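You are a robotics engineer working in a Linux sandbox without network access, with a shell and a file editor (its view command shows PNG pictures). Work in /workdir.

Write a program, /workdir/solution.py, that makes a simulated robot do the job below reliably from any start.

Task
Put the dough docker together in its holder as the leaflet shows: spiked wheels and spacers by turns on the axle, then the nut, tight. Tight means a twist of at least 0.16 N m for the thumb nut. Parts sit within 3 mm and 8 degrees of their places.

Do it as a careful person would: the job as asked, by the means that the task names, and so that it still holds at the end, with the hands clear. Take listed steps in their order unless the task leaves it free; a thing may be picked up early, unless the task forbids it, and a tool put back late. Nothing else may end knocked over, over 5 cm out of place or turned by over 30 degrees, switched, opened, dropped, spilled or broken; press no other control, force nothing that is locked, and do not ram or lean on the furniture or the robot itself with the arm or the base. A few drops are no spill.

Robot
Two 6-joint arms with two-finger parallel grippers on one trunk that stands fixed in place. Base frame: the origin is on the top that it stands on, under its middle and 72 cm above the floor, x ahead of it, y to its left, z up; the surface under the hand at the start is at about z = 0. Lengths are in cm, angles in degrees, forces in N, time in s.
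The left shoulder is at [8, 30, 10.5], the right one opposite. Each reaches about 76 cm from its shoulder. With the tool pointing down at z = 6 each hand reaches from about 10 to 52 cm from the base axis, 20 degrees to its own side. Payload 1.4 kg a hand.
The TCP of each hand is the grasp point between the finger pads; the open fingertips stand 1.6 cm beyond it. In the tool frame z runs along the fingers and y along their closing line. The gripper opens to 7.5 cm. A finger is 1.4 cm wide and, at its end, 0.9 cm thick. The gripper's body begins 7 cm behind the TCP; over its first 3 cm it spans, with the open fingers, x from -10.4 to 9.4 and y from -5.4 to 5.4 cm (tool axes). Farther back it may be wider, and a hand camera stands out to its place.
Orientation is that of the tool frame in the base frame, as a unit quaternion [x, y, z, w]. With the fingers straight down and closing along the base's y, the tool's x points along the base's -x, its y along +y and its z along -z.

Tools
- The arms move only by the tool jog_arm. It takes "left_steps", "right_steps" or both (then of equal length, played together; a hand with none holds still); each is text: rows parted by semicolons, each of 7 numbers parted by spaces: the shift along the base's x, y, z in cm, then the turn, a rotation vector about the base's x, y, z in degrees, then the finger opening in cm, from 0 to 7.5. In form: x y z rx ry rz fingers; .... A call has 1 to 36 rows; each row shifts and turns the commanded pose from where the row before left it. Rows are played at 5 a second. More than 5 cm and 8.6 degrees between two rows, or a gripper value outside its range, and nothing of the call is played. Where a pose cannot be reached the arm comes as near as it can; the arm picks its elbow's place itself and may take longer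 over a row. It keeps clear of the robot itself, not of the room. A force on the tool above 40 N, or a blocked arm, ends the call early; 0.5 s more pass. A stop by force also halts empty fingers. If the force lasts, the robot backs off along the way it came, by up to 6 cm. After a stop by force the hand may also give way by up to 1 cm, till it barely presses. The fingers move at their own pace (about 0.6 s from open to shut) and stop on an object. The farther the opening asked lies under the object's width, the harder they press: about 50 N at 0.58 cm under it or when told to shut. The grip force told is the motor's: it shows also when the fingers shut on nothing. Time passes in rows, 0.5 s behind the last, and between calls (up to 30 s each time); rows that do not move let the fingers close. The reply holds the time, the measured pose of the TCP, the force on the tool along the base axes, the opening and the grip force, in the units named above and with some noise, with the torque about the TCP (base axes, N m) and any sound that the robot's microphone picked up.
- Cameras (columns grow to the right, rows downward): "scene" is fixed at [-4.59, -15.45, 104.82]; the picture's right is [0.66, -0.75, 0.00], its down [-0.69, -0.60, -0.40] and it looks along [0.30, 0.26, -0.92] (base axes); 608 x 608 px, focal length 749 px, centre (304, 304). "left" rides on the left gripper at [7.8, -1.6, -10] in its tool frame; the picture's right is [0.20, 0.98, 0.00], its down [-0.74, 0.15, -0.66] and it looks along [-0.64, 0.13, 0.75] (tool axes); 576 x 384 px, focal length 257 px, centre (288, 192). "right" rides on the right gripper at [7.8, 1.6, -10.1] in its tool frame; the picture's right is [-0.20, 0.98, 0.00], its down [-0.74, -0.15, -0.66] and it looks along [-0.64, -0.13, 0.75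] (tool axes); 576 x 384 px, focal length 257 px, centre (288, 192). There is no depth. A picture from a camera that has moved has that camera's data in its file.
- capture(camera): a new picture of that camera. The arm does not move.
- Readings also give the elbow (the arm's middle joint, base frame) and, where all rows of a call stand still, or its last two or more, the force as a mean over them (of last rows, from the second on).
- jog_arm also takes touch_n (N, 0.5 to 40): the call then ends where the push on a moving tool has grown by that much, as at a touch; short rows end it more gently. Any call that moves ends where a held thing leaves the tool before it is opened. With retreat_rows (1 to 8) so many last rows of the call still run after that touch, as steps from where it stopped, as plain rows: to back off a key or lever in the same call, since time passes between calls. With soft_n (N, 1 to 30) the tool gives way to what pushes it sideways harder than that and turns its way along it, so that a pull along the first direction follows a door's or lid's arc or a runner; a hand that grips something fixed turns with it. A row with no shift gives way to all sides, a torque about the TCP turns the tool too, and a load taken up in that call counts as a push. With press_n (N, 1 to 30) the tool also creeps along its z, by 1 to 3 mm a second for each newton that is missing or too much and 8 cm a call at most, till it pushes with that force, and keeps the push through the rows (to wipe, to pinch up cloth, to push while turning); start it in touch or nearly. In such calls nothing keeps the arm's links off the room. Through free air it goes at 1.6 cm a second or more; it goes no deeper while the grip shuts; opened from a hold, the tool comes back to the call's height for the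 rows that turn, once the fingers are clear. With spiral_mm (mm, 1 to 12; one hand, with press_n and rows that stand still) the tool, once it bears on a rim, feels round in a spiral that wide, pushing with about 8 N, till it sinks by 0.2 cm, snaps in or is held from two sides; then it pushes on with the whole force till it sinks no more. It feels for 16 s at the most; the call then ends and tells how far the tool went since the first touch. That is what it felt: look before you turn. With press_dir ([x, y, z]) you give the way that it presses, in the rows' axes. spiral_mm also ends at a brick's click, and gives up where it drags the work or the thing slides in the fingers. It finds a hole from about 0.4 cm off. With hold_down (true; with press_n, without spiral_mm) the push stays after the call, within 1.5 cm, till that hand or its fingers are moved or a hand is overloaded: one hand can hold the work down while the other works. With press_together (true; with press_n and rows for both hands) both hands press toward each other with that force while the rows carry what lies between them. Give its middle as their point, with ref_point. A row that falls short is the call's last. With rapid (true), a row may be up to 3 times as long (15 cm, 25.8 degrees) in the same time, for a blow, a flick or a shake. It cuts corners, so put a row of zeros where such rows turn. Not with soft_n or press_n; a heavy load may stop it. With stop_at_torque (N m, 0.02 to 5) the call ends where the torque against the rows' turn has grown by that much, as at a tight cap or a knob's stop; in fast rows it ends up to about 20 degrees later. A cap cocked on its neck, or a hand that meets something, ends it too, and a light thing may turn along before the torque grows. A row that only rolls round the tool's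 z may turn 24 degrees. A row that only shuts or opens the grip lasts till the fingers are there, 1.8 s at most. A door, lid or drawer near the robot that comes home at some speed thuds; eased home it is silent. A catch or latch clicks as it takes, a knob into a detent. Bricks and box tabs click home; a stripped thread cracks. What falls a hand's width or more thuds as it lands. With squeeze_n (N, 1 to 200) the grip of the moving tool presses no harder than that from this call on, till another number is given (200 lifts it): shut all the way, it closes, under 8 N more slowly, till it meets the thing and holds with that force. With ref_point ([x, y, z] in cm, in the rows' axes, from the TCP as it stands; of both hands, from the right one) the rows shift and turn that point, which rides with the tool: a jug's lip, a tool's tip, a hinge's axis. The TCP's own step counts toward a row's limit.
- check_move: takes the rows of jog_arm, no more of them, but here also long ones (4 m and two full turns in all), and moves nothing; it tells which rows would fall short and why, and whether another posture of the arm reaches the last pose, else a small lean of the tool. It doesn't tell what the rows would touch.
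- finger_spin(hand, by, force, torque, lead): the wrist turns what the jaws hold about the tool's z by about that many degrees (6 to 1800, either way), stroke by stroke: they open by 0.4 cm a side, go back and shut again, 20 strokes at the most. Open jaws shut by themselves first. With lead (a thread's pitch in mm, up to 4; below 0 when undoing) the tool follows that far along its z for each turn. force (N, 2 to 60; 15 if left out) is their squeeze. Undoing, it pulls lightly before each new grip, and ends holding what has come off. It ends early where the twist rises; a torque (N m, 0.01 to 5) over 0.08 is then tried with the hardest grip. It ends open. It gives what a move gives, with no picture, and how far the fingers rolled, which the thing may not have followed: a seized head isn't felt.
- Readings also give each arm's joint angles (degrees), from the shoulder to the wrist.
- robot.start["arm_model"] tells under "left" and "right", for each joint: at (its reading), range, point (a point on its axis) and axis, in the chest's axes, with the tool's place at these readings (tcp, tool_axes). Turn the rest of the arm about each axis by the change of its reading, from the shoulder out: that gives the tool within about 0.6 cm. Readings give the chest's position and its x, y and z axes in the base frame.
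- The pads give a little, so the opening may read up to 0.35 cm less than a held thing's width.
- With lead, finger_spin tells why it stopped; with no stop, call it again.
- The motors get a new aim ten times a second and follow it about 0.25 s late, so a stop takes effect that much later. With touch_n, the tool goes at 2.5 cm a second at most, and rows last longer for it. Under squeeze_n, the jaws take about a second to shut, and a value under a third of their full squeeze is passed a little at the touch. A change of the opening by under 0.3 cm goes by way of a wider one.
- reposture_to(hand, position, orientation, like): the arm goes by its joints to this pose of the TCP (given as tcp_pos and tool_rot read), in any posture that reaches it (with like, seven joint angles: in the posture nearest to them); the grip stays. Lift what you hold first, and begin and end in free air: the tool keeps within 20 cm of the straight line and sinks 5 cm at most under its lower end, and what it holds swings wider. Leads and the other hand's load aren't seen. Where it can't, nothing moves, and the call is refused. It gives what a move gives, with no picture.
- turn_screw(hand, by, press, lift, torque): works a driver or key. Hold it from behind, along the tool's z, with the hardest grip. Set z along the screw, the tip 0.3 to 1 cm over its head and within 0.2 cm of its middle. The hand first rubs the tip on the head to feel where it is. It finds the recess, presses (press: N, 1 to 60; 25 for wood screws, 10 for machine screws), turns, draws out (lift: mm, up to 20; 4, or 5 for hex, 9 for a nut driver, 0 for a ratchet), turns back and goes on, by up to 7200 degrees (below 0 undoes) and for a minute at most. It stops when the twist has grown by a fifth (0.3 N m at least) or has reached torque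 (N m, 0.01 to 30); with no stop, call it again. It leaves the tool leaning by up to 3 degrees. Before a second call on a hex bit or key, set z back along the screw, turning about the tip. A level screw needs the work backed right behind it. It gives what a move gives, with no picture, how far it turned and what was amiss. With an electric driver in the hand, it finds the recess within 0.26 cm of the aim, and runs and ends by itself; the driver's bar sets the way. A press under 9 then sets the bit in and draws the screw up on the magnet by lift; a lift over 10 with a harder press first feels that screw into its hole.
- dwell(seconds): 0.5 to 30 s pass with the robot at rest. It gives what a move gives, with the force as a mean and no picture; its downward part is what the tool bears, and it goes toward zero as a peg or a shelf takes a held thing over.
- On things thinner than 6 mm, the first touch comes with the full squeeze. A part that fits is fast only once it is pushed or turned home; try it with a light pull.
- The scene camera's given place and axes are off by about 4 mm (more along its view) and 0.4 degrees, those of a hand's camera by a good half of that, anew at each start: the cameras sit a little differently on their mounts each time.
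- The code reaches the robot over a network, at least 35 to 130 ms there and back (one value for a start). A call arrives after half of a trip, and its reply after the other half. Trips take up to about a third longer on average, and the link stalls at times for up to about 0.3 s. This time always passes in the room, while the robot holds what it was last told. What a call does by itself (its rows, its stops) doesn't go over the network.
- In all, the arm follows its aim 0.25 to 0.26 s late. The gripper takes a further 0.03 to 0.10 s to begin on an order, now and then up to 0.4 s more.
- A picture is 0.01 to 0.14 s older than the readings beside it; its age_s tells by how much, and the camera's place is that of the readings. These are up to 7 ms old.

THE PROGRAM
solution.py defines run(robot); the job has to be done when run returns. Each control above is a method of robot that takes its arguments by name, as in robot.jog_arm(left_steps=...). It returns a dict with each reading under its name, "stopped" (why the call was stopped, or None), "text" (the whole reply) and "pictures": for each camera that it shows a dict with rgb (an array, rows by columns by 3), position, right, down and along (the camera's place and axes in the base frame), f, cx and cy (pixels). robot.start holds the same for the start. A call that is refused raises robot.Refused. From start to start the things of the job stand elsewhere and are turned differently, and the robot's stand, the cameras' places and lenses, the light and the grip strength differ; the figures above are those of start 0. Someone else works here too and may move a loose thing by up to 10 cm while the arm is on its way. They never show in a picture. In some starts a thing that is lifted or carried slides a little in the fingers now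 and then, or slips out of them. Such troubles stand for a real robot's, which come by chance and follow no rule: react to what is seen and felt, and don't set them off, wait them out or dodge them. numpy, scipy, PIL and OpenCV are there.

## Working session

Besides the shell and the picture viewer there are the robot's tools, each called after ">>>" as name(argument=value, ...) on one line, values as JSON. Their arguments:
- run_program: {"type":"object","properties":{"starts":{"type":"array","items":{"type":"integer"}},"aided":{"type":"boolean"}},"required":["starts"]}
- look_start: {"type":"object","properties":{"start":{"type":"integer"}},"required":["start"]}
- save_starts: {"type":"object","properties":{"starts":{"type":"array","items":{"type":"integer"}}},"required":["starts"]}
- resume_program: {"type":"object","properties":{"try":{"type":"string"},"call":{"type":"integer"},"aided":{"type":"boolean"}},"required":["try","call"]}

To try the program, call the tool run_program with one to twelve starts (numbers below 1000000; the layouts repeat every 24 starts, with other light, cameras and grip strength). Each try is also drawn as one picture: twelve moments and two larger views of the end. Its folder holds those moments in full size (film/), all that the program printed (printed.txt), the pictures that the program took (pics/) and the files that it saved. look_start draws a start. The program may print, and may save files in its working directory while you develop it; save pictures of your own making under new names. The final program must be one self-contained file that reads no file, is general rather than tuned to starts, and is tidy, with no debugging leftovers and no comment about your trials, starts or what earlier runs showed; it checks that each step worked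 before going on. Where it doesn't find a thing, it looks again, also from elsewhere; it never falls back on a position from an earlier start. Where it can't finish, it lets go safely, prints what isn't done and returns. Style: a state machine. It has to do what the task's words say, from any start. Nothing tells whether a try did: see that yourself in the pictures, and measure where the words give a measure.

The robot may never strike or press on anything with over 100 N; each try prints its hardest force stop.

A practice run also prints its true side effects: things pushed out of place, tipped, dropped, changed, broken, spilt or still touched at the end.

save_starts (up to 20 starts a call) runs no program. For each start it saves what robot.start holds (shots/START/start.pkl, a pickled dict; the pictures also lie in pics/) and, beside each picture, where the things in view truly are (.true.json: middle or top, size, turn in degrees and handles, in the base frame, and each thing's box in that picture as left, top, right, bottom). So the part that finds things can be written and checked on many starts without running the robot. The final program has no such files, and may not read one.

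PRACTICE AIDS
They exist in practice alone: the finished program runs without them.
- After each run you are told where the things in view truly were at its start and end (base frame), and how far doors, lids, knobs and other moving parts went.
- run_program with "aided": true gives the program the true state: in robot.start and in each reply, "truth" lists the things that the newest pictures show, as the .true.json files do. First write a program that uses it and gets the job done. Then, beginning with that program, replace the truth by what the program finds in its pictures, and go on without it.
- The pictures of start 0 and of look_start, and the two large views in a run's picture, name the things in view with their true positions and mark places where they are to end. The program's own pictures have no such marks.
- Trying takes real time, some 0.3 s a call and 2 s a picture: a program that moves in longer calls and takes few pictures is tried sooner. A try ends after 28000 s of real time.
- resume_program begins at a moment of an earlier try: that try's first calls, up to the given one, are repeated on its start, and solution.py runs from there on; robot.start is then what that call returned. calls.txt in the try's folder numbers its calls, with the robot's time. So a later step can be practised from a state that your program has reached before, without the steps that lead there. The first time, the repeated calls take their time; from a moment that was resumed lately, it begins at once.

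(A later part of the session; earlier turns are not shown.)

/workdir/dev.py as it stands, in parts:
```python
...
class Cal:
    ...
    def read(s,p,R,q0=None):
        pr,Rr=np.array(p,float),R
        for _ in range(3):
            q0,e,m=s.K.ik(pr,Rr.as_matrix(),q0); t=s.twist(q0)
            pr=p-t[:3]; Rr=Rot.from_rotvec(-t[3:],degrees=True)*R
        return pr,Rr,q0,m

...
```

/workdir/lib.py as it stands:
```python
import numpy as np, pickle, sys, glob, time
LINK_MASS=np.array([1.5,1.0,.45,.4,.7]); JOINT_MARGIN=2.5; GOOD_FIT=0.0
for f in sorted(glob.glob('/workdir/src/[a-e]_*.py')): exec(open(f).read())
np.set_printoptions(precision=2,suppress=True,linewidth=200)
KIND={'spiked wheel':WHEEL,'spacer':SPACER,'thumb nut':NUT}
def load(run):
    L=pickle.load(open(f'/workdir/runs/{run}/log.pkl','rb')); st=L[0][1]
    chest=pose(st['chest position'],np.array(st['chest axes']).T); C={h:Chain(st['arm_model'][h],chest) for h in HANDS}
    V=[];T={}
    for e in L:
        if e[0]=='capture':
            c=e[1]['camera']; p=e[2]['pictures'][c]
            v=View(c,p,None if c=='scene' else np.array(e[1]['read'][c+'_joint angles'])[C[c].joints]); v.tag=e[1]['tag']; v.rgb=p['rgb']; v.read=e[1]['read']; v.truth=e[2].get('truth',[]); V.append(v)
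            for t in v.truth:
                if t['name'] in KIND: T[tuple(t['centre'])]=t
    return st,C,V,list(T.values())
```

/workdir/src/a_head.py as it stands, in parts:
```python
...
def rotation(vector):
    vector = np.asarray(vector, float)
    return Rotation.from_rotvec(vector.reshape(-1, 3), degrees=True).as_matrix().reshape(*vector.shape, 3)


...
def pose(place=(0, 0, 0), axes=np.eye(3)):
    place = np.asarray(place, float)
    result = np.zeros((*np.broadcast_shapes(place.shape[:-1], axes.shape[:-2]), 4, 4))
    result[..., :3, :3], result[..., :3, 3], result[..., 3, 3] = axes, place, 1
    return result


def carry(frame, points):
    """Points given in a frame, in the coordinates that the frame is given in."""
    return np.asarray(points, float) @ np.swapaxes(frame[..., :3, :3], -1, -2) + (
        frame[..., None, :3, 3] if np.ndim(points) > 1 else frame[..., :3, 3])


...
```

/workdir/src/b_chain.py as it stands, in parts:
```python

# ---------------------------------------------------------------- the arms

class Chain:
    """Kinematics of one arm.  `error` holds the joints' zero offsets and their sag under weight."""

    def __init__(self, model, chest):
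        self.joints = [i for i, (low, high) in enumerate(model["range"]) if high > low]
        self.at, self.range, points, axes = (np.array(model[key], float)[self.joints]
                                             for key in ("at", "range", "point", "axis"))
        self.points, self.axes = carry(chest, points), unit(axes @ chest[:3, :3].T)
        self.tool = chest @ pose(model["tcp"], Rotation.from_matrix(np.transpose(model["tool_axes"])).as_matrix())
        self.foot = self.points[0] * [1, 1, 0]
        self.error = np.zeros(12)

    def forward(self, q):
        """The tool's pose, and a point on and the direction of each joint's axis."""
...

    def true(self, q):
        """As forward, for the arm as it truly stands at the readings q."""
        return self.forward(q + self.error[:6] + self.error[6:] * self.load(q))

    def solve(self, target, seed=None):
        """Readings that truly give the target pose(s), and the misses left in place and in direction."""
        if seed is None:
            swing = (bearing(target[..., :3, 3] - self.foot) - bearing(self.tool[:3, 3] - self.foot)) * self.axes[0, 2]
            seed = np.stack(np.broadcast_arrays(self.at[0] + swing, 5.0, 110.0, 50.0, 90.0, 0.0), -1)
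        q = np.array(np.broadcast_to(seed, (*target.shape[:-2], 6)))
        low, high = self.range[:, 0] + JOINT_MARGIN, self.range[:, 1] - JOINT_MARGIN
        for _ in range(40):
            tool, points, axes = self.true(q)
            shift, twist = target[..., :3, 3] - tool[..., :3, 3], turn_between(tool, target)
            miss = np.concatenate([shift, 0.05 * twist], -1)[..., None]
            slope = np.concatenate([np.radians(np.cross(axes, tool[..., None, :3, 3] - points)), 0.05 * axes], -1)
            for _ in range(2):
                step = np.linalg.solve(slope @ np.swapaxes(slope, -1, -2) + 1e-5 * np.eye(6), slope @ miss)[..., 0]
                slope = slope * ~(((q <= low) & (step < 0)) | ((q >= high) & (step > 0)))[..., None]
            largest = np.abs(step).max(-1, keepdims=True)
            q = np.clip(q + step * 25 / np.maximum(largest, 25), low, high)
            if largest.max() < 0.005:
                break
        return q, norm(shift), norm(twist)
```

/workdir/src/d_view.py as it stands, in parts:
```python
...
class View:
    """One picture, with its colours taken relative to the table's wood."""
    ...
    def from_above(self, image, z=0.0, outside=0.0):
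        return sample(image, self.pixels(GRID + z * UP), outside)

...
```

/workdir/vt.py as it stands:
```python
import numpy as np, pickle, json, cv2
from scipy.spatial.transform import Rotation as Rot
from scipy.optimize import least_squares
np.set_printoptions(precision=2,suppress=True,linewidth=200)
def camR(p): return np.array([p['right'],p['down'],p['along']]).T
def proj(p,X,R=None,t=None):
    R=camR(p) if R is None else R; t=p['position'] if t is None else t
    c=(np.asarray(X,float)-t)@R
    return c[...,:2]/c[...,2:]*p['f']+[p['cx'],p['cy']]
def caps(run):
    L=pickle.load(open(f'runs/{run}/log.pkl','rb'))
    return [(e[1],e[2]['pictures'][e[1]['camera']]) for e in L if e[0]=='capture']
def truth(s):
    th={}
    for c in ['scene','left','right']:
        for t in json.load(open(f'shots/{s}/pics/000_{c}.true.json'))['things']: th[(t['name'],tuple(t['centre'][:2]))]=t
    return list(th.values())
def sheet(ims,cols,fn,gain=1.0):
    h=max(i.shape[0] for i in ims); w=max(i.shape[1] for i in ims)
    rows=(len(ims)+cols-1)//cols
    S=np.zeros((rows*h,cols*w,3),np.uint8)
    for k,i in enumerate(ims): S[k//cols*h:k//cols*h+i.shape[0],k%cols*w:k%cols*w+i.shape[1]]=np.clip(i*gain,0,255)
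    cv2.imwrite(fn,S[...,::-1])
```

View /workdir/start0/pics/000_scene.png

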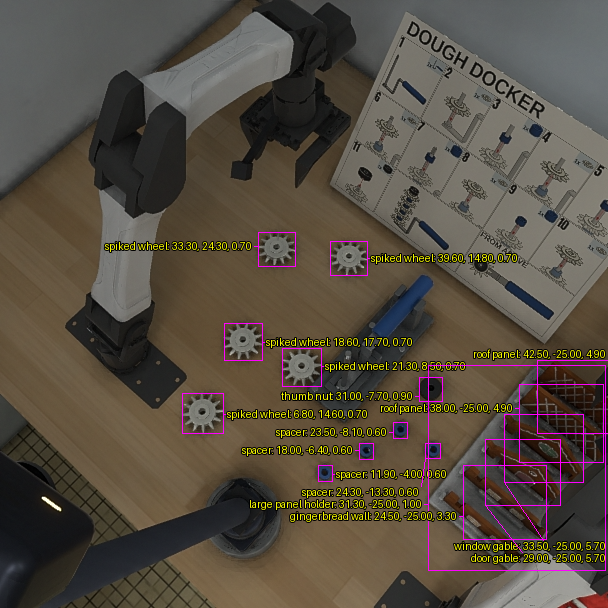

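```bash
cd /workdir && cat t6.py; cat exp.py | head -120; ls runs; cat t5.py
```

```text
from lib import *
from scipy.optimize import least_squares
import re
ALL=pickle.load(open('v/all.pkl','rb'))
def hist(s):
    H={'left':[],'right':[]}
    for l in open(f'runs/016_start{s}/out.txt'):
        m=re.findall(r'\[([^\]]*)\]',l); H[l.split()[0]].append(np.array(m[1].split(),float))
    return H
DATA={}
for s in ALL:
    st,C,V,T=load(f'016_start{s}'); A=ALL[s]; H=hist(s)
    for h in HANDS:
        D=[];k=0
        for v,o in zip(V,A['obs']):
            if v.camera!=h: continue
            while np.abs(H[h][k]-v.q).max()>2.5: k+=1
            sg=np.clip((H[h][k]-H[h][k-1])/1.5,-1,1)
            if o: D.append((v.q,v.told,v.f,v.middle,np.array([j for j,_ in o]),np.array([p for _,p in o]),sg,C[h].load(v.q),H[h][k]-v.q))
        DATA[s,h]=(C[h],D,np.array([m[2] for m in A['marks']]))
def fit(key,groups,show=False):
    C,D,X=DATA[key]; n=len(X)
    G={'off':[2.]*6,'flex':[1e-4,.2,.2,.5,.5,.5],'mount':[.3]*3+[.25]*3,'marks':[.03]*(2*n),'f':[.02],'k1':[.05],'pp':[3,3],'base':[1]*3+[.5]*3,'lash':[.3]*6,'link':[.2]*9,'sin':[.5]*12,'scale':[.02]*6,'free':([.5]*3+[.2]*3)*len(D),'lag':[.5]*6,'axes':[.4]*18}
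    G={k:np.array(v,float) for k,v in G.items() if k in groups}; sd=np.concatenate(list(G.values())); idx=np.cumsum([0]+[len(v) for v in G.values()])
    q=np.array([d[0] for d in D]); told=np.array([d[1] for d in D]); sg=np.array([d[6] for d in D]); ld=np.array([d[7] for d in D]); lag=np.array([d[8] for d in D]); rel=np.linalg.inv(C.forward(q)[0])@told
    vi=np.concatenate([[i]*len(d[4]) for i,d in enumerate(D)]); mi=np.concatenate([d[4] for d in D]); px=np.vstack([d[5] for d in D]); p0=C.points.copy(); t0=C.tool.copy(); a0=C.axes.copy()
    def res(x,full=False):
        P={k:(x*sd)[idx[i]:idx[i+1]] for i,k in enumerate(G)}; g=lambda k,m: P.get(k,np.zeros(m))
        qq=q+g('off',6)+g('flex',6)*ld+g('lash',6)*sg+g('sin',12)[:6]*np.sin(np.radians(q))+g('sin',12)[6:]*np.cos(np.radians(q))+g('scale',6)*(q-q.mean(0))+g('lag',6)*lag
        L=np.cumsum(g('link',9).reshape(3,3),0); C.points=p0+np.vstack([np.zeros((2,3)),L,L[-1:]]); C.tool=pose(L[-1])@t0; C.axes=unit(a0+np.radians(g('axes',18).reshape(6,3)))
        T=C.forward(qq)[0]@rel@pose(g('mount',6)[3:],rotation(g('mount',6)[:3])); C.points=p0; C.tool=t0; C.axes=a0
        T=pose(C.foot+g('base',6)[3:],rotation(g('base',6)[:3]))@pose(-C.foot)@T
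        if 'free' in P: F=P['free'].reshape(-1,6); T=T@pose(F[:,3:],rotation(F[:,:3]))
        Y=X+np.c_[g('marks',2*n).reshape(n,2),np.zeros(n)]
        c=np.einsum('ni,nij->nj',Y[mi]-T[vi,:3,3],T[vi,:3,:3]); u=c[:,:2]/c[:,2:]; u=u*(1+g('k1',1)*(u**2).sum(1)[:,None])
        r=u*D[0][2]*(1+g('f',1))+D[0][3]+g('pp',2)-px
        if full: return r,P
        return np.r_[r.ravel()/.25,x]
    x=least_squares(res,np.zeros(len(sd)),method='lm').x; r,P=res(x,True)
    if show: print(key,'%.2f'%r.std(),{k:v for k,v in P.items() if k not in('marks','free')})
    return r.std()
if __name__=='__main__':
    B=['off','flex','mount','marks']
    for ex in ([],['f'],['k1'],['f','k1'],['f','k1','pp'],['base'],['lash'],['lag'],['link'],['sin'],['scale'],['axes'],['free'],['free','f','k1']):
        print(ex,np.array([fit(k,B+ex) for k in DATA]))
from dev import *
AX=np.array([23.0,2.0,15.4])
PARK={'left':([28,22,22],-20,25),'right':([20,-11,24],55,25)}
def park(A):
    p,az,t=PARK[A.h]; A.go(np.array(p,float),ori2(az,t),step=3)
def near(r,c,name):
    t=[t for t in r['truth'] if t['name']==name]
    return min(t,key=lambda t:np.linalg.norm(np.array(t['centre'])-c))
def pick(d,A,name,c,az,tilt,opening,sq=25):
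    c=np.array([*c,0.]); R=ori2(az,tilt); p=c-0.3*fwd(az)+[0,0,1.95]
    A.go(p+[0,0,18],R,opening,step=3)
    A.go(p+[0,0,3],R); d.cap(A.h,'pre')
    A.go(p,R,step=1); A.settle(p,R,.1); d.cap(A.h,'open')
    A.grip(0,squeeze_n=sq,still=3)
    offs=[]
    for z in (2,8):
        A.go(p+[0,0,z],R); r=d.cap(A.h,'held'); t=near(r,p+[0,0,z-1.2],name); pt,Rt=A.true(); offs.append(Rt.inv().apply(t['centre']-pt)); print(t['tilt'],offs[-1])
    A.go(p+[0,0,19],R,step=3)
    return np.mean(offs,0),t['size'][2]
def thread(d,A,name,off,H,az,tilt,depth,opening,bias=(0,0,0),other=None):
    R=ori2(az,tilt); at=lambda gap: AX+bias+[0,0,gap+H/2]-R.apply(off)
    A.go(at(3.0),R,step=3); d.cap(A.h,'g3')
    A.go(at(1.2),R); A.settle(at(1.2),R); d.cap(A.h,'g1.2')
    for gap in (.9,.6,.3,0,-.3,-.6,-.9,-1.2,-1.5):
        r=A.nudge(at(gap),R,free=gap>0); e,w=A.err(at(gap),R); print(gap,e,w,r[A.h+'_wrist_force'],A.u)
        if gap in(.3,-.6,-1.5):
            r=d.cap(A.h,'g%g'%gap); t=near(r,AX,name); print('   ',t['centre'],t['tilt'])
            if other: d.cap(other,'obs')
        if e[2]>.5: print('blocked'); return False
    if depth>1.6:
        r=A.go(at(-depth),R,step=.8,free=False); print('low',*A.err(at(-depth),R),r[A.h+'_wrist_force'],A.u); d.cap(A.h,'low')
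    r=A.grip(opening,still=3); r=d.cap(A.h,'rel')
    A.go(at(3),R); r=d.cap(A.h,'after')
    if other: r=d.cap(other,'obs')
    print([(t['name'],t['centre'],t['tilt']) for t in r['truth'] if np.hypot(*(np.array(t['centre'])-AX)[:2])<3 or 'frame' in t['name']])
    return True
def glide(A,p,R,lag,h=2.0,n=4,**kw):
    qa=A.cal.read(p+[0,0,h],R,A.q)[2]+lag; qb=A.cal.read(p,R,A.q)[2]+lag; c=A.q+A.u
    A.play([(c+qa)/2,qa],free=False)
    f=np.array([.35,.7,.9,1]) if n==4 else np.arange(1,n+1)/n
    return A.play([qa+(qb-qa)*i for i in f],free=False,**kw)
def capture_test(d,A,name,off,H,az,tilt,biases):
    R=ori2(az,tilt); at=lambda gap: AX+[0,0,gap+H/2]-R.apply(off)
    A.go(at(3.0),R,step=3); lag=np.zeros(6)
    for k in range(4):
        glide(A,at(.7),R,lag); lag=A.u.copy(); print('dry',*A.err(at(.7),R),lag)
    r=d.cap(A.h,'dry'); t=near(r,AX,name); pt,Rt=A.true(); print(t['centre'],pt+Rt.apply(off))
    for b in biases:
        b=np.array([*b,0]); r=glide(A,at(-.6)+b,R,lag); e,w=A.err(at(-.6),R); f=r[A.h+'_wrist_force']
        r=d.cap(A.h,'b'); t=near(r,AX,name); print('bias',b,'e',e,w,f,t['centre'],t['tilt'],[t['centre'] for t in r['truth'] if 'frame' in t['name']])
    return lag
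def thread2(d,A,name,off,H,az,tilt,depth,opening):
    R=ori2(az,tilt); at=lambda gap: AX+[0,0,gap+H/2]-R.apply(off)
    A.go(at(3.0),R,step=3); lag=np.zeros(6); d.cap(A.h,'g3')
    for k in range(3):
        glide(A,at(.7),R,lag); lag=A.u.copy(); e,w=A.err(at(.7),R); print('dry',e,w,lag)
        if k and np.hypot(*e[:2])<.06: break
    d.cap(A.h,'dry')
    for b in [(0,0),(0,0),(.15,0),(-.15,0),(0,.15),(0,-.15)]:
        r=glide(A,at(-.9)+[*b,0],R,lag); e,w=A.err(at(-.9),R); print('real',e,w,r[A.h+'_wrist_force'])
        if e[2]<.3: break
    d.cap(A.h,'in')
    if depth>1:
        q=A.q; qs=[]
        for g in np.linspace(-.9,-depth,int(depth/.7)+1)[1:]:
            q=A.cal.read(at(g),R,q)[2]; qs.append(q+lag)
        r=A.play(qs,free=False); print('low',*A.err(at(-depth),R),r[A.h+'_wrist_force'],A.u); d.cap(A.h,'low')
    r=A.grip(opening,still=3); r=d.cap(A.h,'rel')
    A.go(at(3),R); r=d.cap(A.h,'after')
    print([(t['name'],t['centre'],t['tilt']) for t in r['truth'] if np.hypot(*(np.array(t['centre'])-AX)[:2])<3 or 'frame' in t['name']])
def nutinfo(d,A,tag=''):
    r=d.cap(A.h,tag); ts=[t for t in r['truth'] if t['name']=='thumb nut']; fr=[t['centre'] for t in r['truth'] if 'frame' in t['name']]
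    print('   nut',tag,[(t['centre'],t['tilt'],t['yaw']) for t in ts],fr); return ts[0] if ts else None
def arc(A,c,off,az0,az1,tilt,dz=0,step=6,lag=None,**kw):
    n=int(np.ceil(abs(az1-az0)/step)); qs=[]; q=A.q; u=np.clip(A.u,-PLAY,PLAY)
    for k in range(1,n+1):
        R=ori2(az0+(az1-az0)*k/n,tilt); qn,m=A.cal.read(c+[0,0,dz*k/n]-R.apply(off),R,q if k>1 else None)[2:]
        if k==1: q=A.cal.read(c-ori2(az0,tilt).apply(off),ori2(az0,tilt),qn)[2]
        if m.min()<.5: print('  limit',m)
        u=np.clip(u+3*(qn-q),-PLAY,PLAY); q=qn; qs.append(q+u)
    r=A.play(qs,**kw); e,w=A.err(c+[0,0,dz]-R.apply(off),R)
    p,Rt=A.true(); print('arc',az1,'part',p+Rt.apply(off),w,r[A.h+'_wrist_force'],r[A.h+'_torque'],r[A.h+'_grip_width'],r['stopped']); return r
003_start0
004_start0
005_start0
006_start0
007_start0
008_start0
009_start0
010_start0
011_start0
012_start0
013_start0
014_start0
015_start0
016_start10
016_start16
016_start2
016_start23
016_start4
016_start7
from lib import *
import lib
rec=[];ALL={}
for s in (4,10,16,23,7,2):
    st,C,V,T=load(f'016_start{s}'); t0=time.time()
    W=World(C)
    for t in T:
        m=W.add(Mark(KIND[t['name']],np.array(t['centre'],float))); m.place[2]=m.kind.height/2; m.true=m.place.copy(); m.tyaw=t['yaw']
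    for k,v in enumerate(V):
        W.place_camera(v); ss=v.parts(); pr=W.pair(v,[g for g in ss if g.fit>.6])
        for g,m in pr: g.mark=m; v.sights.append(g)
        if pr: W.views.append(v); W.adjust()
        v.all=ss
    for v in V:
        W.place_camera(v)
        for g in v.all:
            ok=any(m.kind is g.kind and norm(v.pixels(m.place)-g.pixel)<4 for m in W.marks); rec.append((g.kind.name,g.fit,ok))
    for v in W.views:
        for g in v.sights:
            n=v.measure(g.kind,g.mark.place,1,g.yaw if g.kind.period else None); g.pixel=n.pixel; g.yaw=n.yaw
    W.adjust(4)
    print(s,(time.time()-t0)/len(V),[len(v.sights) for v in V])
    for h in SLOTS: print('  ',h,W.errors[SLOTS[h]])
    print('   sd',np.sqrt(np.diag(W.spread))[:18])
    d=np.array([m.place-m.true for m in W.marks]); print('   marks',d.mean(0),d.std(0))
    for kind in(WHEEL,SPACER,NUT):
        r=np.array([g.pixel-v.pixels(g.mark.place) for v in W.views for g in v.sights if g.kind is kind and v.camera!='scene']); print('   res',kind.name,len(r),r.mean(0),r.std(0),np.abs(r).max(0))
    y=np.array([(g.yaw-g.mark.tyaw+15)%30-15 for v in W.views for g in v.sights if g.kind is WHEEL]); print('   yaw',y.mean(),y.std())
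    ALL[s]=dict(errors=W.errors,marks=[(m.kind.name,m.place,m.true) for m in W.marks],obs=[[(W.marks.index(g.mark),g.pixel) for g in v.sights] for v in V])
pickle.dump(ALL,open('v/all.pkl','wb'))
for n in('wheel','spacer','nut'):
    for ok in(1,0): print(n,ok,np.histogram([r[1] for r in rec if r[0]==n and r[2]==ok],np.arange(0,1.01,.05))[0])
```

```bash
cd /workdir && cat > t9.py <<'E'
from vt import *
c=caps('013_start0')
print([(i,a['camera'],a['tag']) for i,(a,p) in enumerate(c)][:60], len(c))
E
python t9.py; ls v | head -80
```

```text
[(0, 'left', 'pre'), (1, 'left', 'open'), (2, 'left', 'held'), (3, 'left', 'held'), (4, 'left', 'g3'), (5, 'left', 'dry'), (6, 'left', 'in'), (7, 'left', 'low'), (8, 'left', 'rel'), (9, 'left', 'after'), (10, 'right', 'pre'), (11, 'right', 'open'), (12, 'right', 'held'), (13, 'right', 'held'), (14, 'right', 'g3'), (15, 'right', 'dry'), (16, 'right', 'in'), (17, 'right', 'low'), (18, 'right', 'rel'), (19, 'right', 'after'), (20, 'left', 'pre'), (21, 'left', 'open'), (22, 'left', 'held'), (23, 'left', 'held'), (24, 'left', 'g3'), (25, 'left', 'dry'), (26, 'left', 'in'), (27, 'left', 'low'), (28, 'left', 'rel'), (29, 'left', 'after'), (30, 'right', 'pre'), (31, 'right', 'open'), (32, 'right', 'held'), (33, 'right', 'held'), (34, 'right', 'g3'), (35, 'right', 'dry'), (36, 'right', 'in'), (37, 'right', 'low'), (38, 'right', 'rel'), (39, 'right', 'after'), (40, 'left', 'pre'), (41, 'left', 'open'), (42, 'left', 'held'), (43, 'left', 'held'), (44, 'left', 'g3'), (45, 'left', 'dry'), (46, 'left', 'in'), (47, 'left', 'low'), (48, 'left', 'rel'), (49, 'left', 'after'), (50, 'left', 'obs'), (51, 'scene', '')] 52
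a.png
all.pkl
b.png
g0.png
g1.png
g2.png
g3.png
hold.png
leaf.png
s10.png
s16.png
s2.png
s23.png
s4.png
s7.png
```

```bash
cd /workdir && python -c "
from vt import *
c=caps('013_start0')
sheet([c[i][1]['rgb'] for i in (20,22,24,25,30,32,34,35)],2,'v/a.png',1.2)
"
```

```text
(no output)
```

View /workdir/v/a.png

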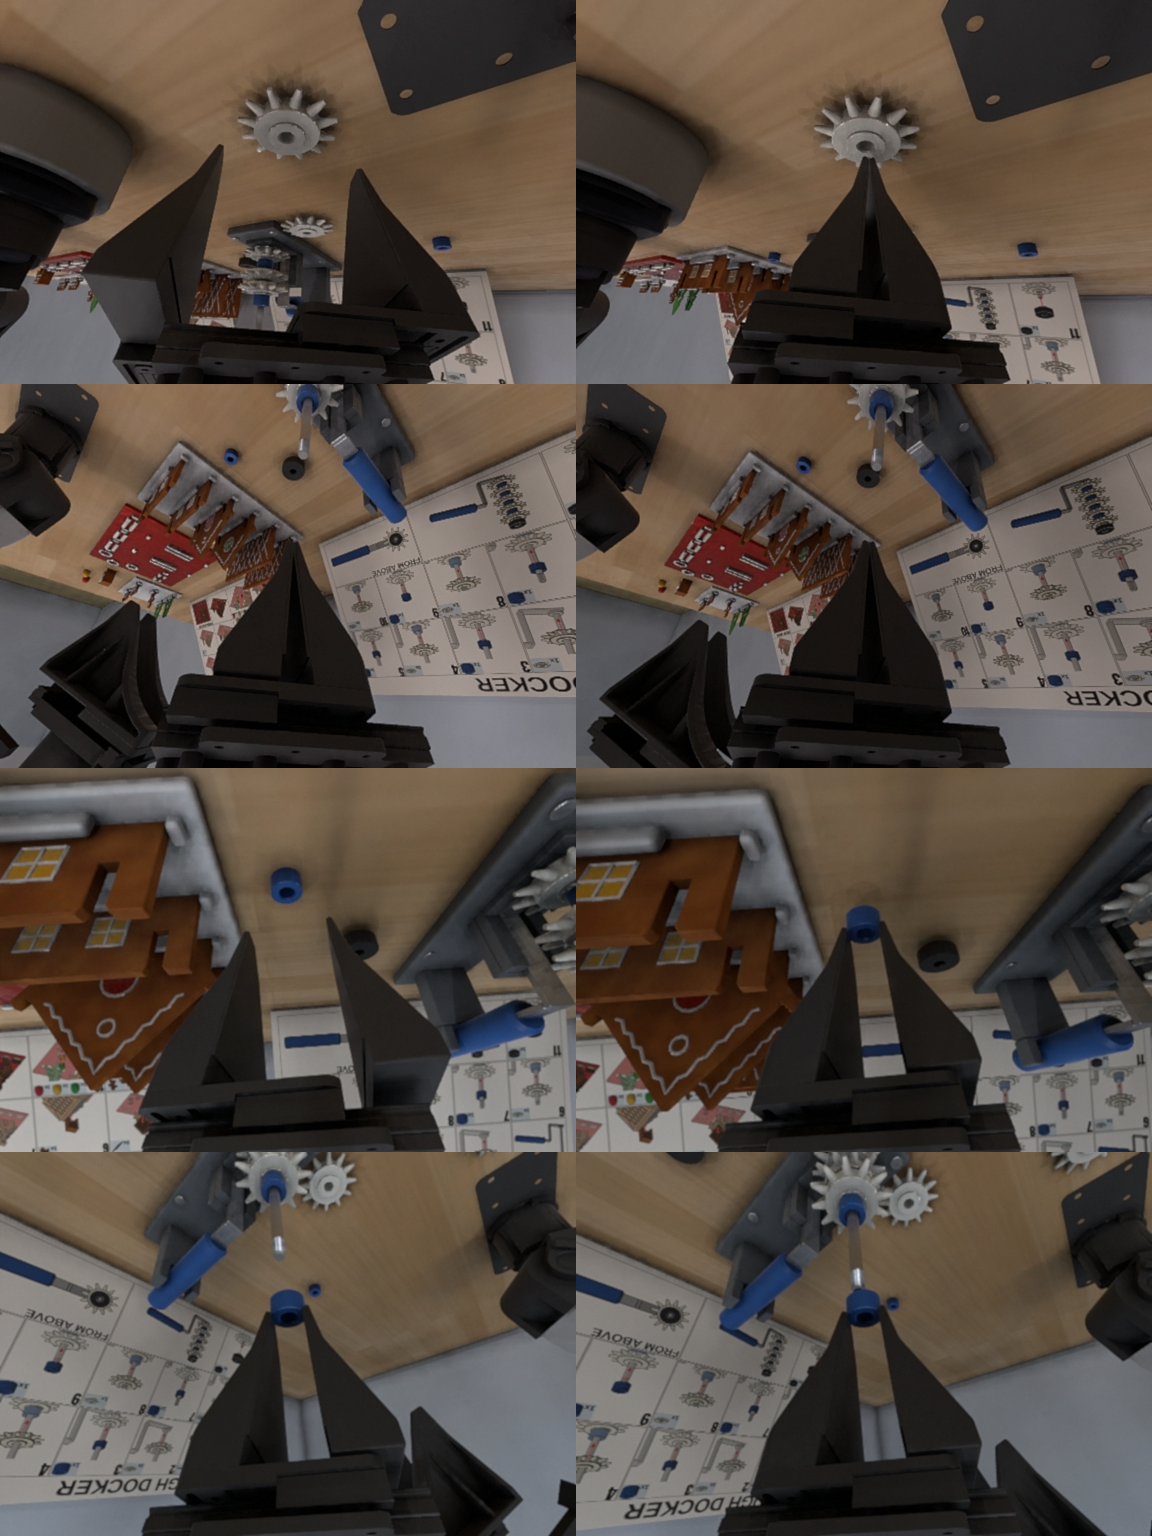

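```bash
cd /workdir && python -c "
from vt import *
c=caps('013_start0')
d=caps('015_start0')
print([(i,a['tag']) for i,(a,p) in enumerate(d)])
sheet([c[i][1]['rgb'] for i in (1,2,4,5,6,9)]+[d[i][1]['rgb'] for i in (1,4)],2,'v/a.png',1.2)
"
```

```text
[(0, 'pre'), (1, 'open'), (2, 'held'), (3, 'held'), (4, 'g3'), (5, 'dry'), (6, 'in'), (7, 'mid'), (8, 'turned'), (9, 'open'), (10, 'grip'), (11, 'mid'), (12, 'turned'), (13, 'open'), (14, 'grip'), (15, 'mid'), (16, 'turned'), (17, 'open'), (18, 'grip'), (19, 'mid'), (20, 'turned'), (21, 'open'), (22, 'grip'), (23, 'mid'), (24, 'turned'), (25, 'open'), (26, 'grip'), (27, 'mid'), (28, 'turned'), (29, 'open'), (30, 'grip'), (31, 'mid'), (32, 'turned'), (33, 'open'), (34, 'grip'), (35, 'mid'), (36, 'turned'), (37, 'open'), (38, 'grip'), (39, 'mid'), (40, 'turned'), (41, 'open'), (42, 'grip'), (43, 'mid'), (44, 'turned'), (45, 'open'), (46, 'grip'), (47, 'mid'), (48, 'turned'), (49, 'open'), (50, 'grip'), (51, 'mid'), (52, 'turned'), (53, 'open'), (54, 'grip'), (55, 'mid'), (56, 'turned'), (57, 'open'), (58, 'grip'), (59, 'mid'), (60, 'turned'), (61, 'open'), (62, 'grip')]
```

View /workdir/v/a.png

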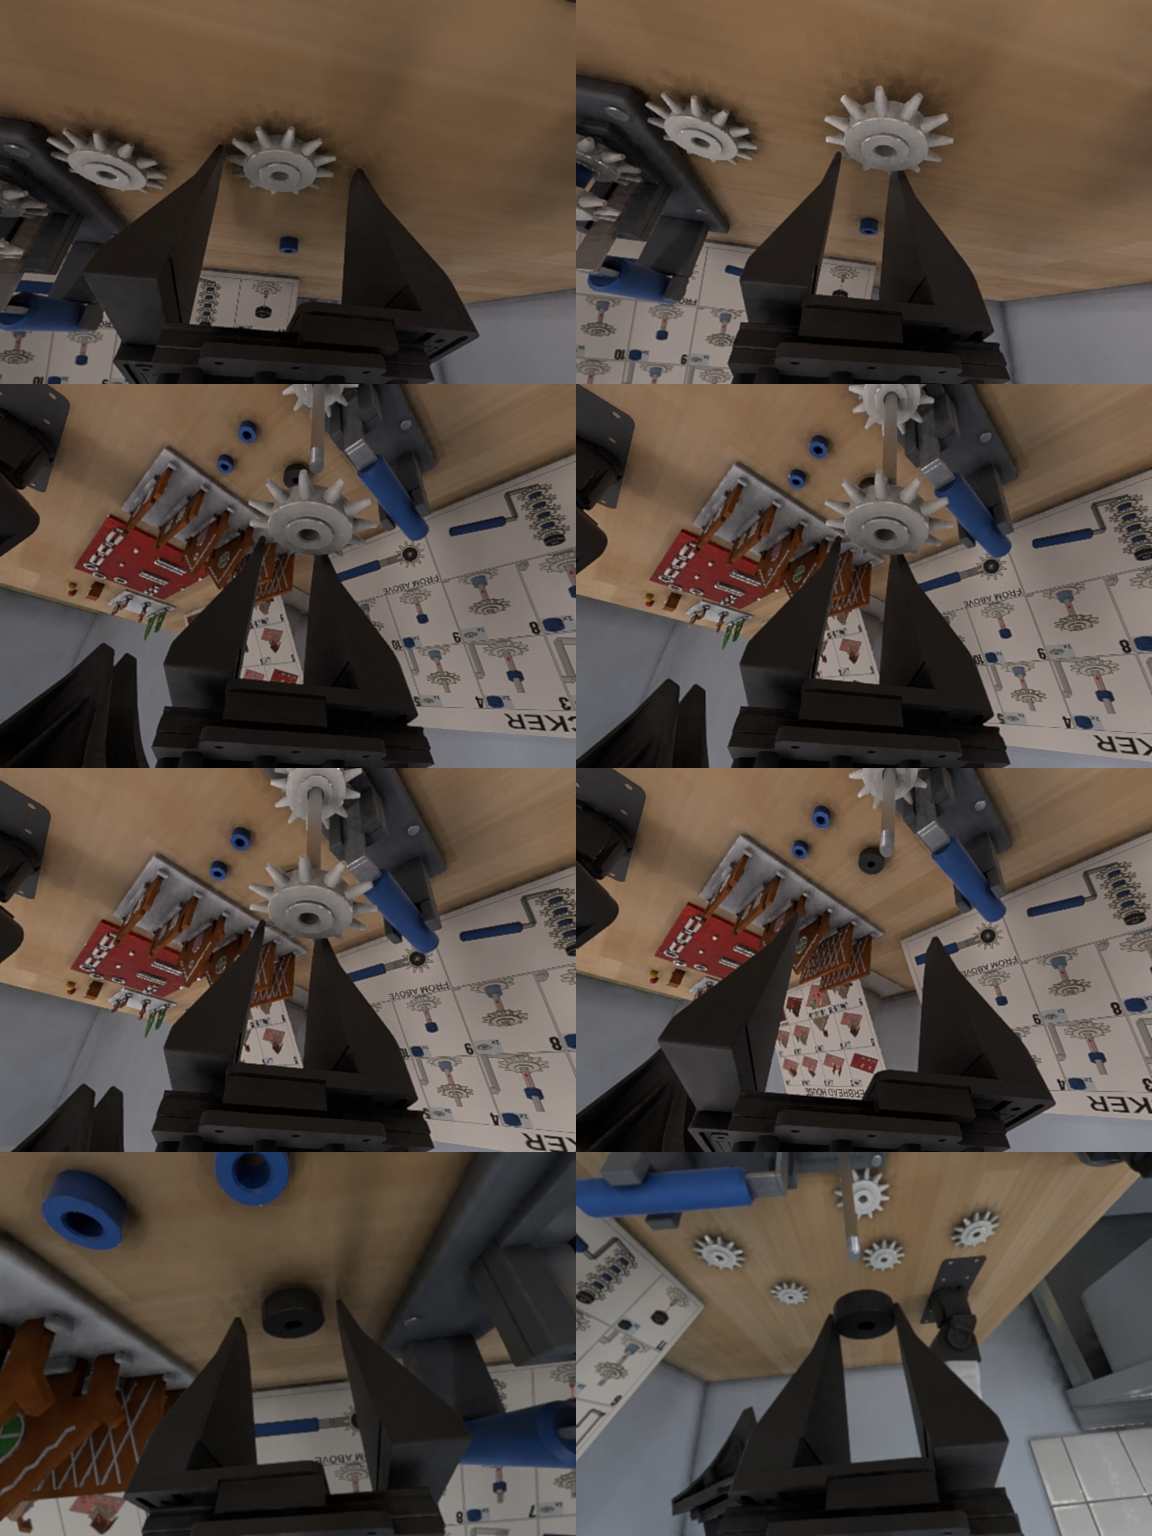

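```bash
cd /workdir && python - <<'E'
import re
s=open('src/b_chain.py').read()
s=s.replace('''# ---------------------------------------------------------------- the arms

class Chain:
    """Kinematics of one arm.  `error` holds the joints' zero offsets and their sag under weight."""
''','''# ---------------------------------------------------------------- kinematics

LINK_MASS = np.array([1.5, 1.0, 0.45, 0.4, 0.7])
JOINT_MARGIN = 2.5


class Chain:
    """Kinematics of one arm.

    `error` holds six numbers each for the joints' zero offsets, their sag under weight, their backlash,
    and the turn and shift of the arm's foot.  `way` tells, from -1 to 1, which way each joint moved last.
    """
''')
s=s.replace("self.error = np.zeros(12)","self.error = np.zeros((4, 6))")
s=s.replace('''    def true(self, q):
        """As forward, for the arm as it truly stands at the readings q."""
        return self.forward(q + self.error[:6] + self.error[6:] * self.load(q))

    def solve(self, target, seed=None):''','''    def true(self, q, way=0.0):
        """As forward, for the arm as it truly stands at the readings q."""
        offset, sag, backlash, foot = self.error
        tool, points, axes = self.forward(q + offset + sag * self.load(q) - backlash * way)
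        seat = pose(self.foot + foot[3:], rotation(foot[:3])) @ pose(-self.foot)
        return seat @ tool, carry(seat, points), axes @ seat[:3, :3].T

    def solve(self, target, seed=None, way=0.0):''')
s=s.replace("tool, points, axes = self.true(q)\n            shift","tool, points, axes = self.true(q, way)\n            shift")
open('src/b_chain.py','w').write(s)
E
sed -i 's/^LINK_MASS=np.array.*$/GOOD_FIT=0.0/' lib.py
python - <<'E'
import sys; sys.path.insert(0,'/workdir')
from lib import *
st,C,V,T=load('016_start4')
print(C['left'].range, C['left'].points, C['left'].axes, C['left'].tool, C['left'].foot)
# creep between reply and capture
for v in V[1:14]:
    r=v.read; h=v.camera
    Tt=pose(r[h+'_tcp_pos'],Rotation.from_quat(r[h+'_tool_rot']).as_matrix())
    print(h,(np.linalg.inv(Tt)@v.told)[:3,3], Tt[:3,3]-C[h].forward(v.q)[0][:3,3])
E
```

```text
[[-148.  173.]
 [ -88.  118.]
 [   2.  175.]
 [ -88.   88.]
 [   2.  178.]
 [-118.  118.]] [[ 5.99 30.    6.41]
 [ 7.99 29.98 10.5 ]
 [19.18 29.87 34.42]
 [44.37 29.63 35.55]
 [48.24 29.59 28.11]
 [44.25 29.59 24.62]] [[ 0.    0.   -1.  ]
 [ 0.01  1.    0.  ]
 [ 0.01  1.    0.  ]
 [ 0.01  1.    0.  ]
 [ 1.   -0.01 -0.01]
 [ 0.01  0.01  1.  ]] [[-1.   -0.   -0.01 39.69]
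 [-0.    1.   -0.01 29.45]
 [ 0.01 -0.01 -1.   11.58]
 [ 0.    0.    0.    1.  ]] [ 5.99 30.    0.  ]
left [ 7.77 -1.65 -9.92] [ 0.   -0.01  0.05]
left [ 7.82 -1.59 -9.95] [-0.01  0.02 -0.03]
left [ 7.79 -1.57 -9.95] [ 0.01  0.01 -0.01]
left [ 7.8  -1.63 -9.94] [0.03 0.01 0.01]
left [ 7.81 -1.68 -9.96] [ 0.01 -0.01 -0.02]
left [ 7.8  -1.59 -9.96] [ 0.01 -0.    0.  ]
left [ 7.76 -1.6  -9.95] [-0.01  0.01 -0.01]
left [ 7.8  -1.64 -9.96] [0.04 0.02 0.03]
left [ 7.83 -1.67 -9.97] [ 0.03  0.   -0.01]
left [  7.82  -1.67 -10.  ] [ 0.05 -0.02 -0.01]
left [ 7.83 -1.72 -9.99] [0.01 0.01 0.01]
left [ 7.84 -1.68 -9.99] [ 0.01  0.01 -0.02]
left [ 7.84 -1.69 -9.99] [ 0.02  0.02 -0.02]
```

```bash
cd /workdir && python - <<'E'
import sys; sys.path.insert(0,'/workdir')
from lib import *
from vt import sheet
ims=[]
for s in (4,16,23):
    st,C,V,T=load(f'016_start{s}')
    v=V[0]; ims.append(v.from_above(v.rgb)[::-1,::-1].repeat(2,0).repeat(2,1)[150:])
sheet(ims,1,'v/a.png',1.3)
E
```

```text
(no output)
```

View /workdir/v/a.png

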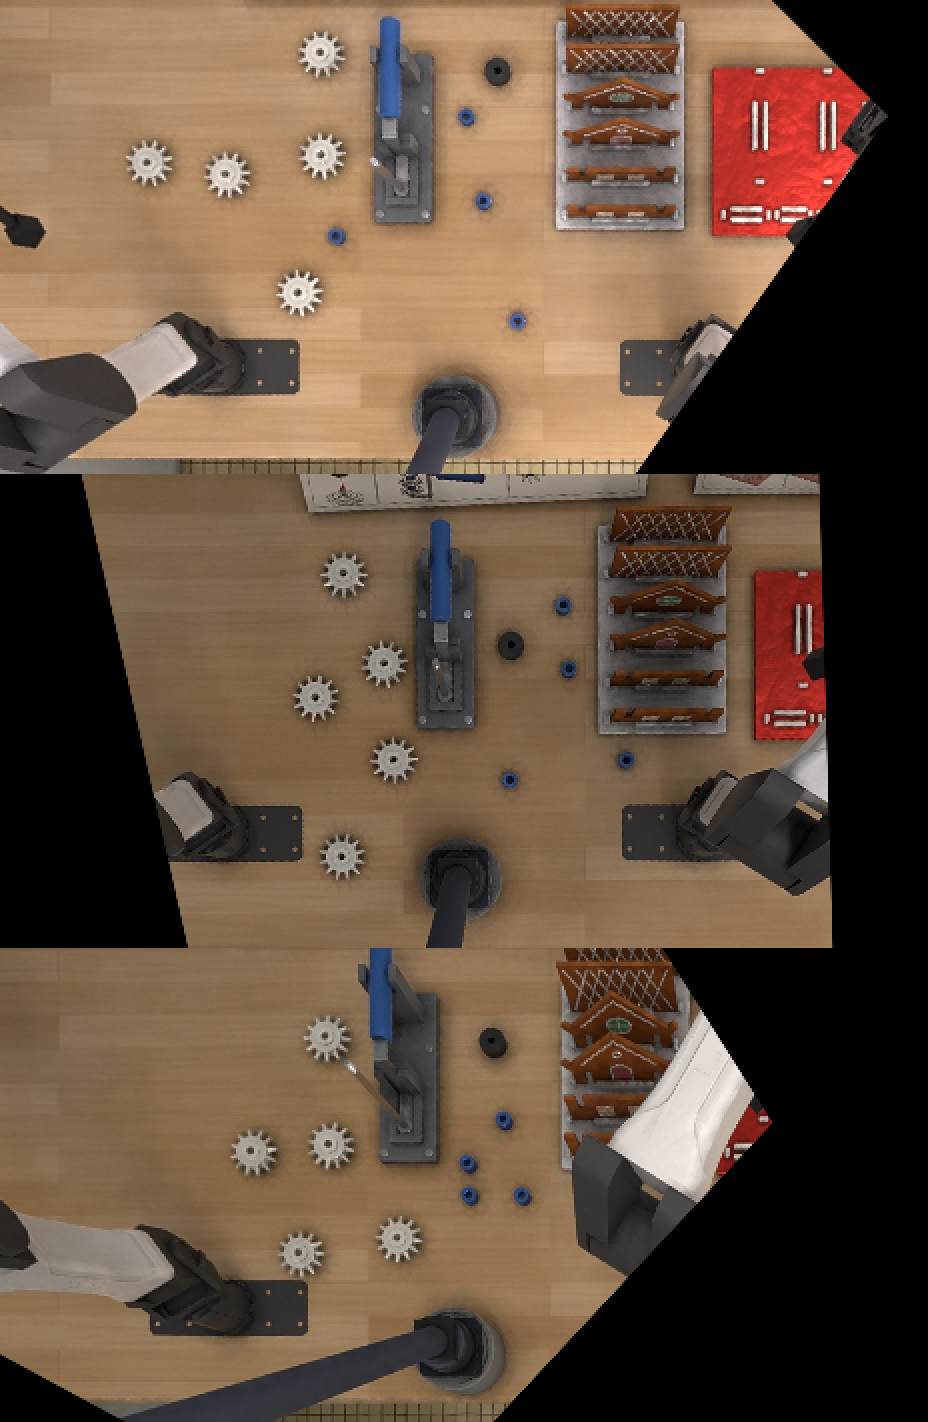

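```bash
cd /workdir && python - <<'E'
import sys; sys.path.insert(0,'/workdir')
from lib import *
L=pickle.load(open('runs/013_start0/log.pkl','rb'))
prev=None
for e in L[1:75]:
    if e[0]=='capture':
        c=e[1]['camera']; p=e[2]['pictures'][c]; r=e[1]['read']
        if c=='scene': continue
        v=View(c,p); Tt=pose(r[c+'_tcp_pos'],Rotation.from_quat(r[c+'_tool_rot']).as_matrix())
        print('   cap',c,e[1]['tag'],(np.linalg.inv(Tt)@v.told)[:3,3],p['position'],p['right'],p.get('age_s'))
    else:
        r=e[2]; print(r['time'],r['left_tcp_pos'],r['right_tcp_pos'],list(e[1].values())[0][-45:])
E
```

```text
147.4 [18.42, 18.55, 19.67] [22.08, -18.29, 24.65]  -0.100 -0.052 -0.116 0.203 0.161 0.925 7.500
149.9 [18.41, 18.63, 4.44] [22.07, -18.29, 24.65]  -0.001 0.006 -0.454 0.021 -0.001 0.019 7.500
   cap left pre [ 7.84 -1.68 -9.97] [ 7.9  17.02 11.56] [-0.17  0.98 -0.04] 0.042
151.4 [18.44, 18.91, 1.6] [22.07, -18.3, 24.65] .028 -0.012 -0.416 -0.003 -0.033 -0.024 7.500
152.5 [18.34, 18.75, 1.62] [22.07, -18.3, 24.65] 0.136 -0.521 0.233 -1.055 -0.175 -0.102 7.500
153.5 [18.4, 18.79, 1.61] [22.07, -18.3, 24.65]  0.207 -0.026 0.018 -0.025 -0.414 0.310 7.500
154.5 [18.37, 18.76, 1.63] [22.07, -18.3, 24.65] 0.059 -0.140 0.010 -0.216 -0.191 -0.157 7.500
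155.5 [18.41, 18.74, 1.64] [22.06, -18.3, 24.63]  0.148 -0.075 0.016 -0.127 -0.307 0.080 7.500
156.6 [18.43, 18.75, 1.64] [22.06, -18.3, 24.63]  0.110 -0.072 0.008 -0.237 -0.159 0.141 7.500
157.6 [18.43, 18.72, 1.65] [22.06, -18.3, 24.63] 0.065 -0.121 0.010 -0.262 -0.138 -0.050 7.500
158.7 [18.46, 18.73, 1.65] [22.06, -18.3, 24.63]  0.110 -0.065 0.009 -0.231 -0.169 0.168 7.500
159.7 [18.46, 18.68, 1.65] [22.05, -18.3, 24.63] 0.033 -0.124 0.004 -0.226 -0.140 -0.149 7.500
   cap left open [ 7.84 -1.64 -9.98] [ 8.   17.11  8.85] [-0.17  0.99 -0.03] 0.031
163.2 [20.31, 16.76, 1.76] [22.05, -18.31, 24.63] 00; 0.000 0.000 0.000 0.000 0.000 0.000 0.000
164.5 [18.79, 18.44, 3.35] [22.05, -18.31, 24.63] ; -0.411 0.450 0.453 0.988 0.767 -0.203 0.000
   cap left held [ 7.82 -1.69 -9.93] [ 8.2  16.87 10.28] [-0.18  0.98 -0.05] 0.048
166.2 [18.64, 18.52, 9.67] [22.05, -18.32, 24.63] ; -0.034 0.004 0.569 0.074 0.170 -0.031 0.000
   cap left held [ 7.79 -1.73 -9.95] [ 8.13 17.   16.74] [-0.17  0.98 -0.05] 0.034
168.0 [18.63, 18.47, 20.32] [22.04, -18.32, 24.63] 0; 0.002 -0.003 1.039 0.036 0.010 0.035 0.000
171.5 [24.14, 0.58, 20.41] [22.04, -18.32, 24.63] 0.077 -0.261 -0.002 -0.045 0.008 -0.819 0.000
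   cap left g3 [ 7.81 -1.64 -9.94] [17.08  8.54 27.42] [ 0.71  0.7  -0.08] 0.032
172.6 [24.3, 0.78, 20.14] [22.04, -18.33, 24.63]  0.149 0.121 -0.094 -0.101 -0.408 0.024 0.000
174.0 [24.32, 0.74, 17.87] [22.04, -18.33, 24.63] -0.004 0.006 -0.203 -0.000 -0.000 0.000 0.000
175.0 [24.47, 0.54, 19.63] [22.03, -18.33, 24.63] 0.001 -0.002 1.049 -0.513 -0.286 -0.040 0.000
176.4 [24.36, 0.7, 17.88] [22.03, -18.33, 24.63] -0.004 0.007 -0.204 -0.000 -0.000 0.000 0.000
   cap left dry [ 7.81 -1.64 -9.95] [17.36  8.79 24.83] [ 0.72  0.69 -0.08] 0.035
177.6 [24.37, 0.65, 17.97] [22.03, -18.33, 24.63] ; -0.007 -0.002 0.241 0.071 0.056 0.044 0.000
179.0 [24.36, 0.64, 16.39] [22.03, -18.33, 24.63] -0.004 0.006 -0.202 -0.000 -0.000 0.000 0.000
   cap left in [ 7.76 -1.63 -9.95] [17.36  8.71 23.3 ] [ 0.72  0.69 -0.08] 0.036
181.2 [24.36, 0.64, 12.36] [22.03, -18.34, 24.63] 0.002 -0.003 -0.586 -0.000 -0.000 0.000 0.000
   cap left low [ 7.79 -1.63 -9.94] [17.35  8.73 19.26] [ 0.72  0.69 -0.08] 0.042
182.9 [24.35, 0.66, 12.35] [22.03, -18.34, 24.63] 00; 0.000 0.000 0.000 0.000 0.000 0.000 7.300
   cap left rel [ 7.8  -1.64 -9.94] [17.34  8.76 19.25] [ 0.72  0.69 -0.08] 0.048
184.7 [24.46, 0.81, 20.33] [22.02, -18.34, 24.63] 00; 0.003 0.007 0.753 0.026 0.033 0.047 7.300
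   cap left after [ 7.77 -1.67 -9.94] [17.48  8.82 27.34] [ 0.72  0.69 -0.08] 0.037
187.1 [24.4, 20.29, 23.73] [22.03, -18.35, 24.63]  -0.004 0.708 0.128 -0.218 -0.118 0.400 7.300
189.6 [24.4, 20.29, 23.72] [22.99, -8.67, 20.45]  0.040 0.303 -0.126 -0.070 0.085 -1.039 4.000
192.1 [24.39, 20.3, 23.71] [23.06, -8.4, 5.58]  0.004 0.001 -0.448 0.006 -0.020 -0.016 4.000
   cap right pre [  7.76   1.6  -10.08] [12.2  -8.7  12.39] [0.01 1.   0.06] 0.039
193.9 [24.39, 20.31, 23.7] [23.24, -8.64, 2.47] 0.021 -0.002 -0.287 -0.016 -0.014 0.008 4.000
194.9 [24.39, 20.31, 23.7] [23.18, -8.44, 2.44] 0; 0.034 0.510 0.272 0.801 -0.134 0.210 4.000
196.0 [24.38, 20.31, 23.7] [23.43, -8.34, 2.56]  0.201 -0.114 0.145 0.089 -0.362 -0.282 4.000
197.0 [24.38, 20.32, 23.69] [23.34, -8.32, 2.7] -0.309 -0.087 -0.001 -0.155 0.330 0.364 4.000
   cap right open [  7.77   1.64 -10.08] [12.44 -8.63  9.46] [0.   1.   0.05] 0.022
199.7 [24.37, 20.32, 23.69] [23.31, -8.32, 2.73] 00; 0.000 0.000 0.000 0.000 0.000 0.000 0.000
200.9 [24.37, 20.33, 23.68] [23.29, -8.54, 4.53]  0.027 -0.035 0.462 -0.029 0.007 -0.151 0.000
   cap right held [  7.77   1.65 -10.05] [12.41 -8.81 11.28] [0.01 1.   0.05] 0.053
202.7 [24.36, 20.33, 23.68] [23.39, -8.37, 10.57]  0.010 0.001 0.579 -0.041 -0.042 -0.017 0.000
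   cap right held [  7.76   1.63 -10.1 ] [12.48 -8.68 17.33] [0.01 1.   0.06] 0.026
204.7 [24.38, 20.36, 23.72] [23.62, -8.18, 21.58]  -0.000 0.011 1.045 -0.032 0.019 -0.026 0.000
207.6 [24.37, 20.36, 23.72] [22.95, 1.67, 20.99]  -0.048 0.132 -0.029 -0.157 0.094 1.012 0.000
   cap right g3 [  7.75   1.56 -10.09] [16.28 -6.82 27.9 ] [-0.76  0.65  0.06] 0.046
208.7 [24.37, 20.36, 23.71] [23.07, 1.63, 20.99] 0.097 -0.177 -0.096 0.006 -0.198 -0.437 0.000
210.1 [24.37, 20.37, 23.71] [23.12, 1.79, 18.51] 0.004 -0.008 -0.203 0.001 -0.000 -0.000 0.000
211.1 [24.36, 20.37, 23.71] [23.04, 1.73, 20.13]  -0.048 -0.069 1.013 0.370 -0.362 0.111 0.000
212.6 [24.36, 20.37, 23.71] [23.03, 1.6, 18.56] 0.005 -0.010 -0.205 0.001 -0.000 -0.000 0.000
213.6 [24.36, 20.37, 23.7] [22.96, 1.61, 20.97]  -0.006 0.022 0.983 -0.230 -0.043 0.118 0.000
215.0 [24.35, 20.38, 23.7] [22.99, 1.76, 18.79] 0.005 -0.010 -0.204 0.001 -0.000 -0.000 0.000
   cap right dry [  7.78   1.55 -10.12] [16.29 -6.86 25.58] [-0.76  0.65  0.06] 0.05
216.1 [24.35, 20.38, 23.7] [23.03, 1.65, 18.8]  0.022 -0.043 0.075 -0.309 0.080 -0.077 0.000
217.5 [24.35, 20.38, 23.7] [22.99, 1.68, 16.68] 0.005 -0.010 -0.203 0.001 -0.000 -0.000 0.000
   cap right in [  7.8    1.6  -10.07] [16.3  -6.79 23.63] [-0.76  0.65  0.06] 0.051
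219.3 [24.34, 20.38, 23.69] [22.94, 1.64, 13.59] 0.005 -0.009 -0.621 0.001 -0.000 -0.000 0.000
   cap right low [  7.76   1.56 -10.07] [16.27 -6.8  20.55] [-0.76  0.65  0.05] 0.03
221.4 [24.34, 20.39, 23.69] [22.98, 1.61, 13.56] 00; 0.000 0.000 0.000 0.000 0.000 0.000 3.300
   cap right rel [  7.74   1.58 -10.08] [16.31 -6.8  20.54] [-0.76  0.65  0.05] 0.032
223.2 [24.34, 20.39, 23.69] [23.13, 1.66, 20.86] ; 0.009 0.004 0.691 0.056 -0.002 -0.010 3.300
   cap right after [  7.78   1.57 -10.13] [16.44 -6.82 27.86] [-0.76  0.65  0.05] 0.032
225.6 [24.33, 20.39, 23.69] [21.99, -18.42, 24.66] -0.051 -0.746 0.137 0.161 -0.099 -0.575 3.300
227.9 [7.76, 15.67, 19.48] [22.01, -18.51, 24.65] -0.607 -0.187 -0.150 0.149 -0.026 0.118 7.500
230.4 [7.54, 15.87, 4.54] [22.0, -18.52, 24.64]  -0.003 0.010 -0.449 0.004 -0.003 0.005 7.500
   cap left pre [ 7.8  -1.65 -9.95] [-1.21 21.9  11.59] [ 0.54  0.84 -0.05] 0.042
231.8 [7.54, 15.79, 3.54] [22.0, -18.52, 24.64] 0.021 -0.022 -0.436 -0.057 0.016 -0.023 7.500
232.6 [7.55, 15.78, 3.54] [22.0, -18.52, 24.64]  0.173 -0.072 -0.731 0.084 -0.505 0.771 7.500
```

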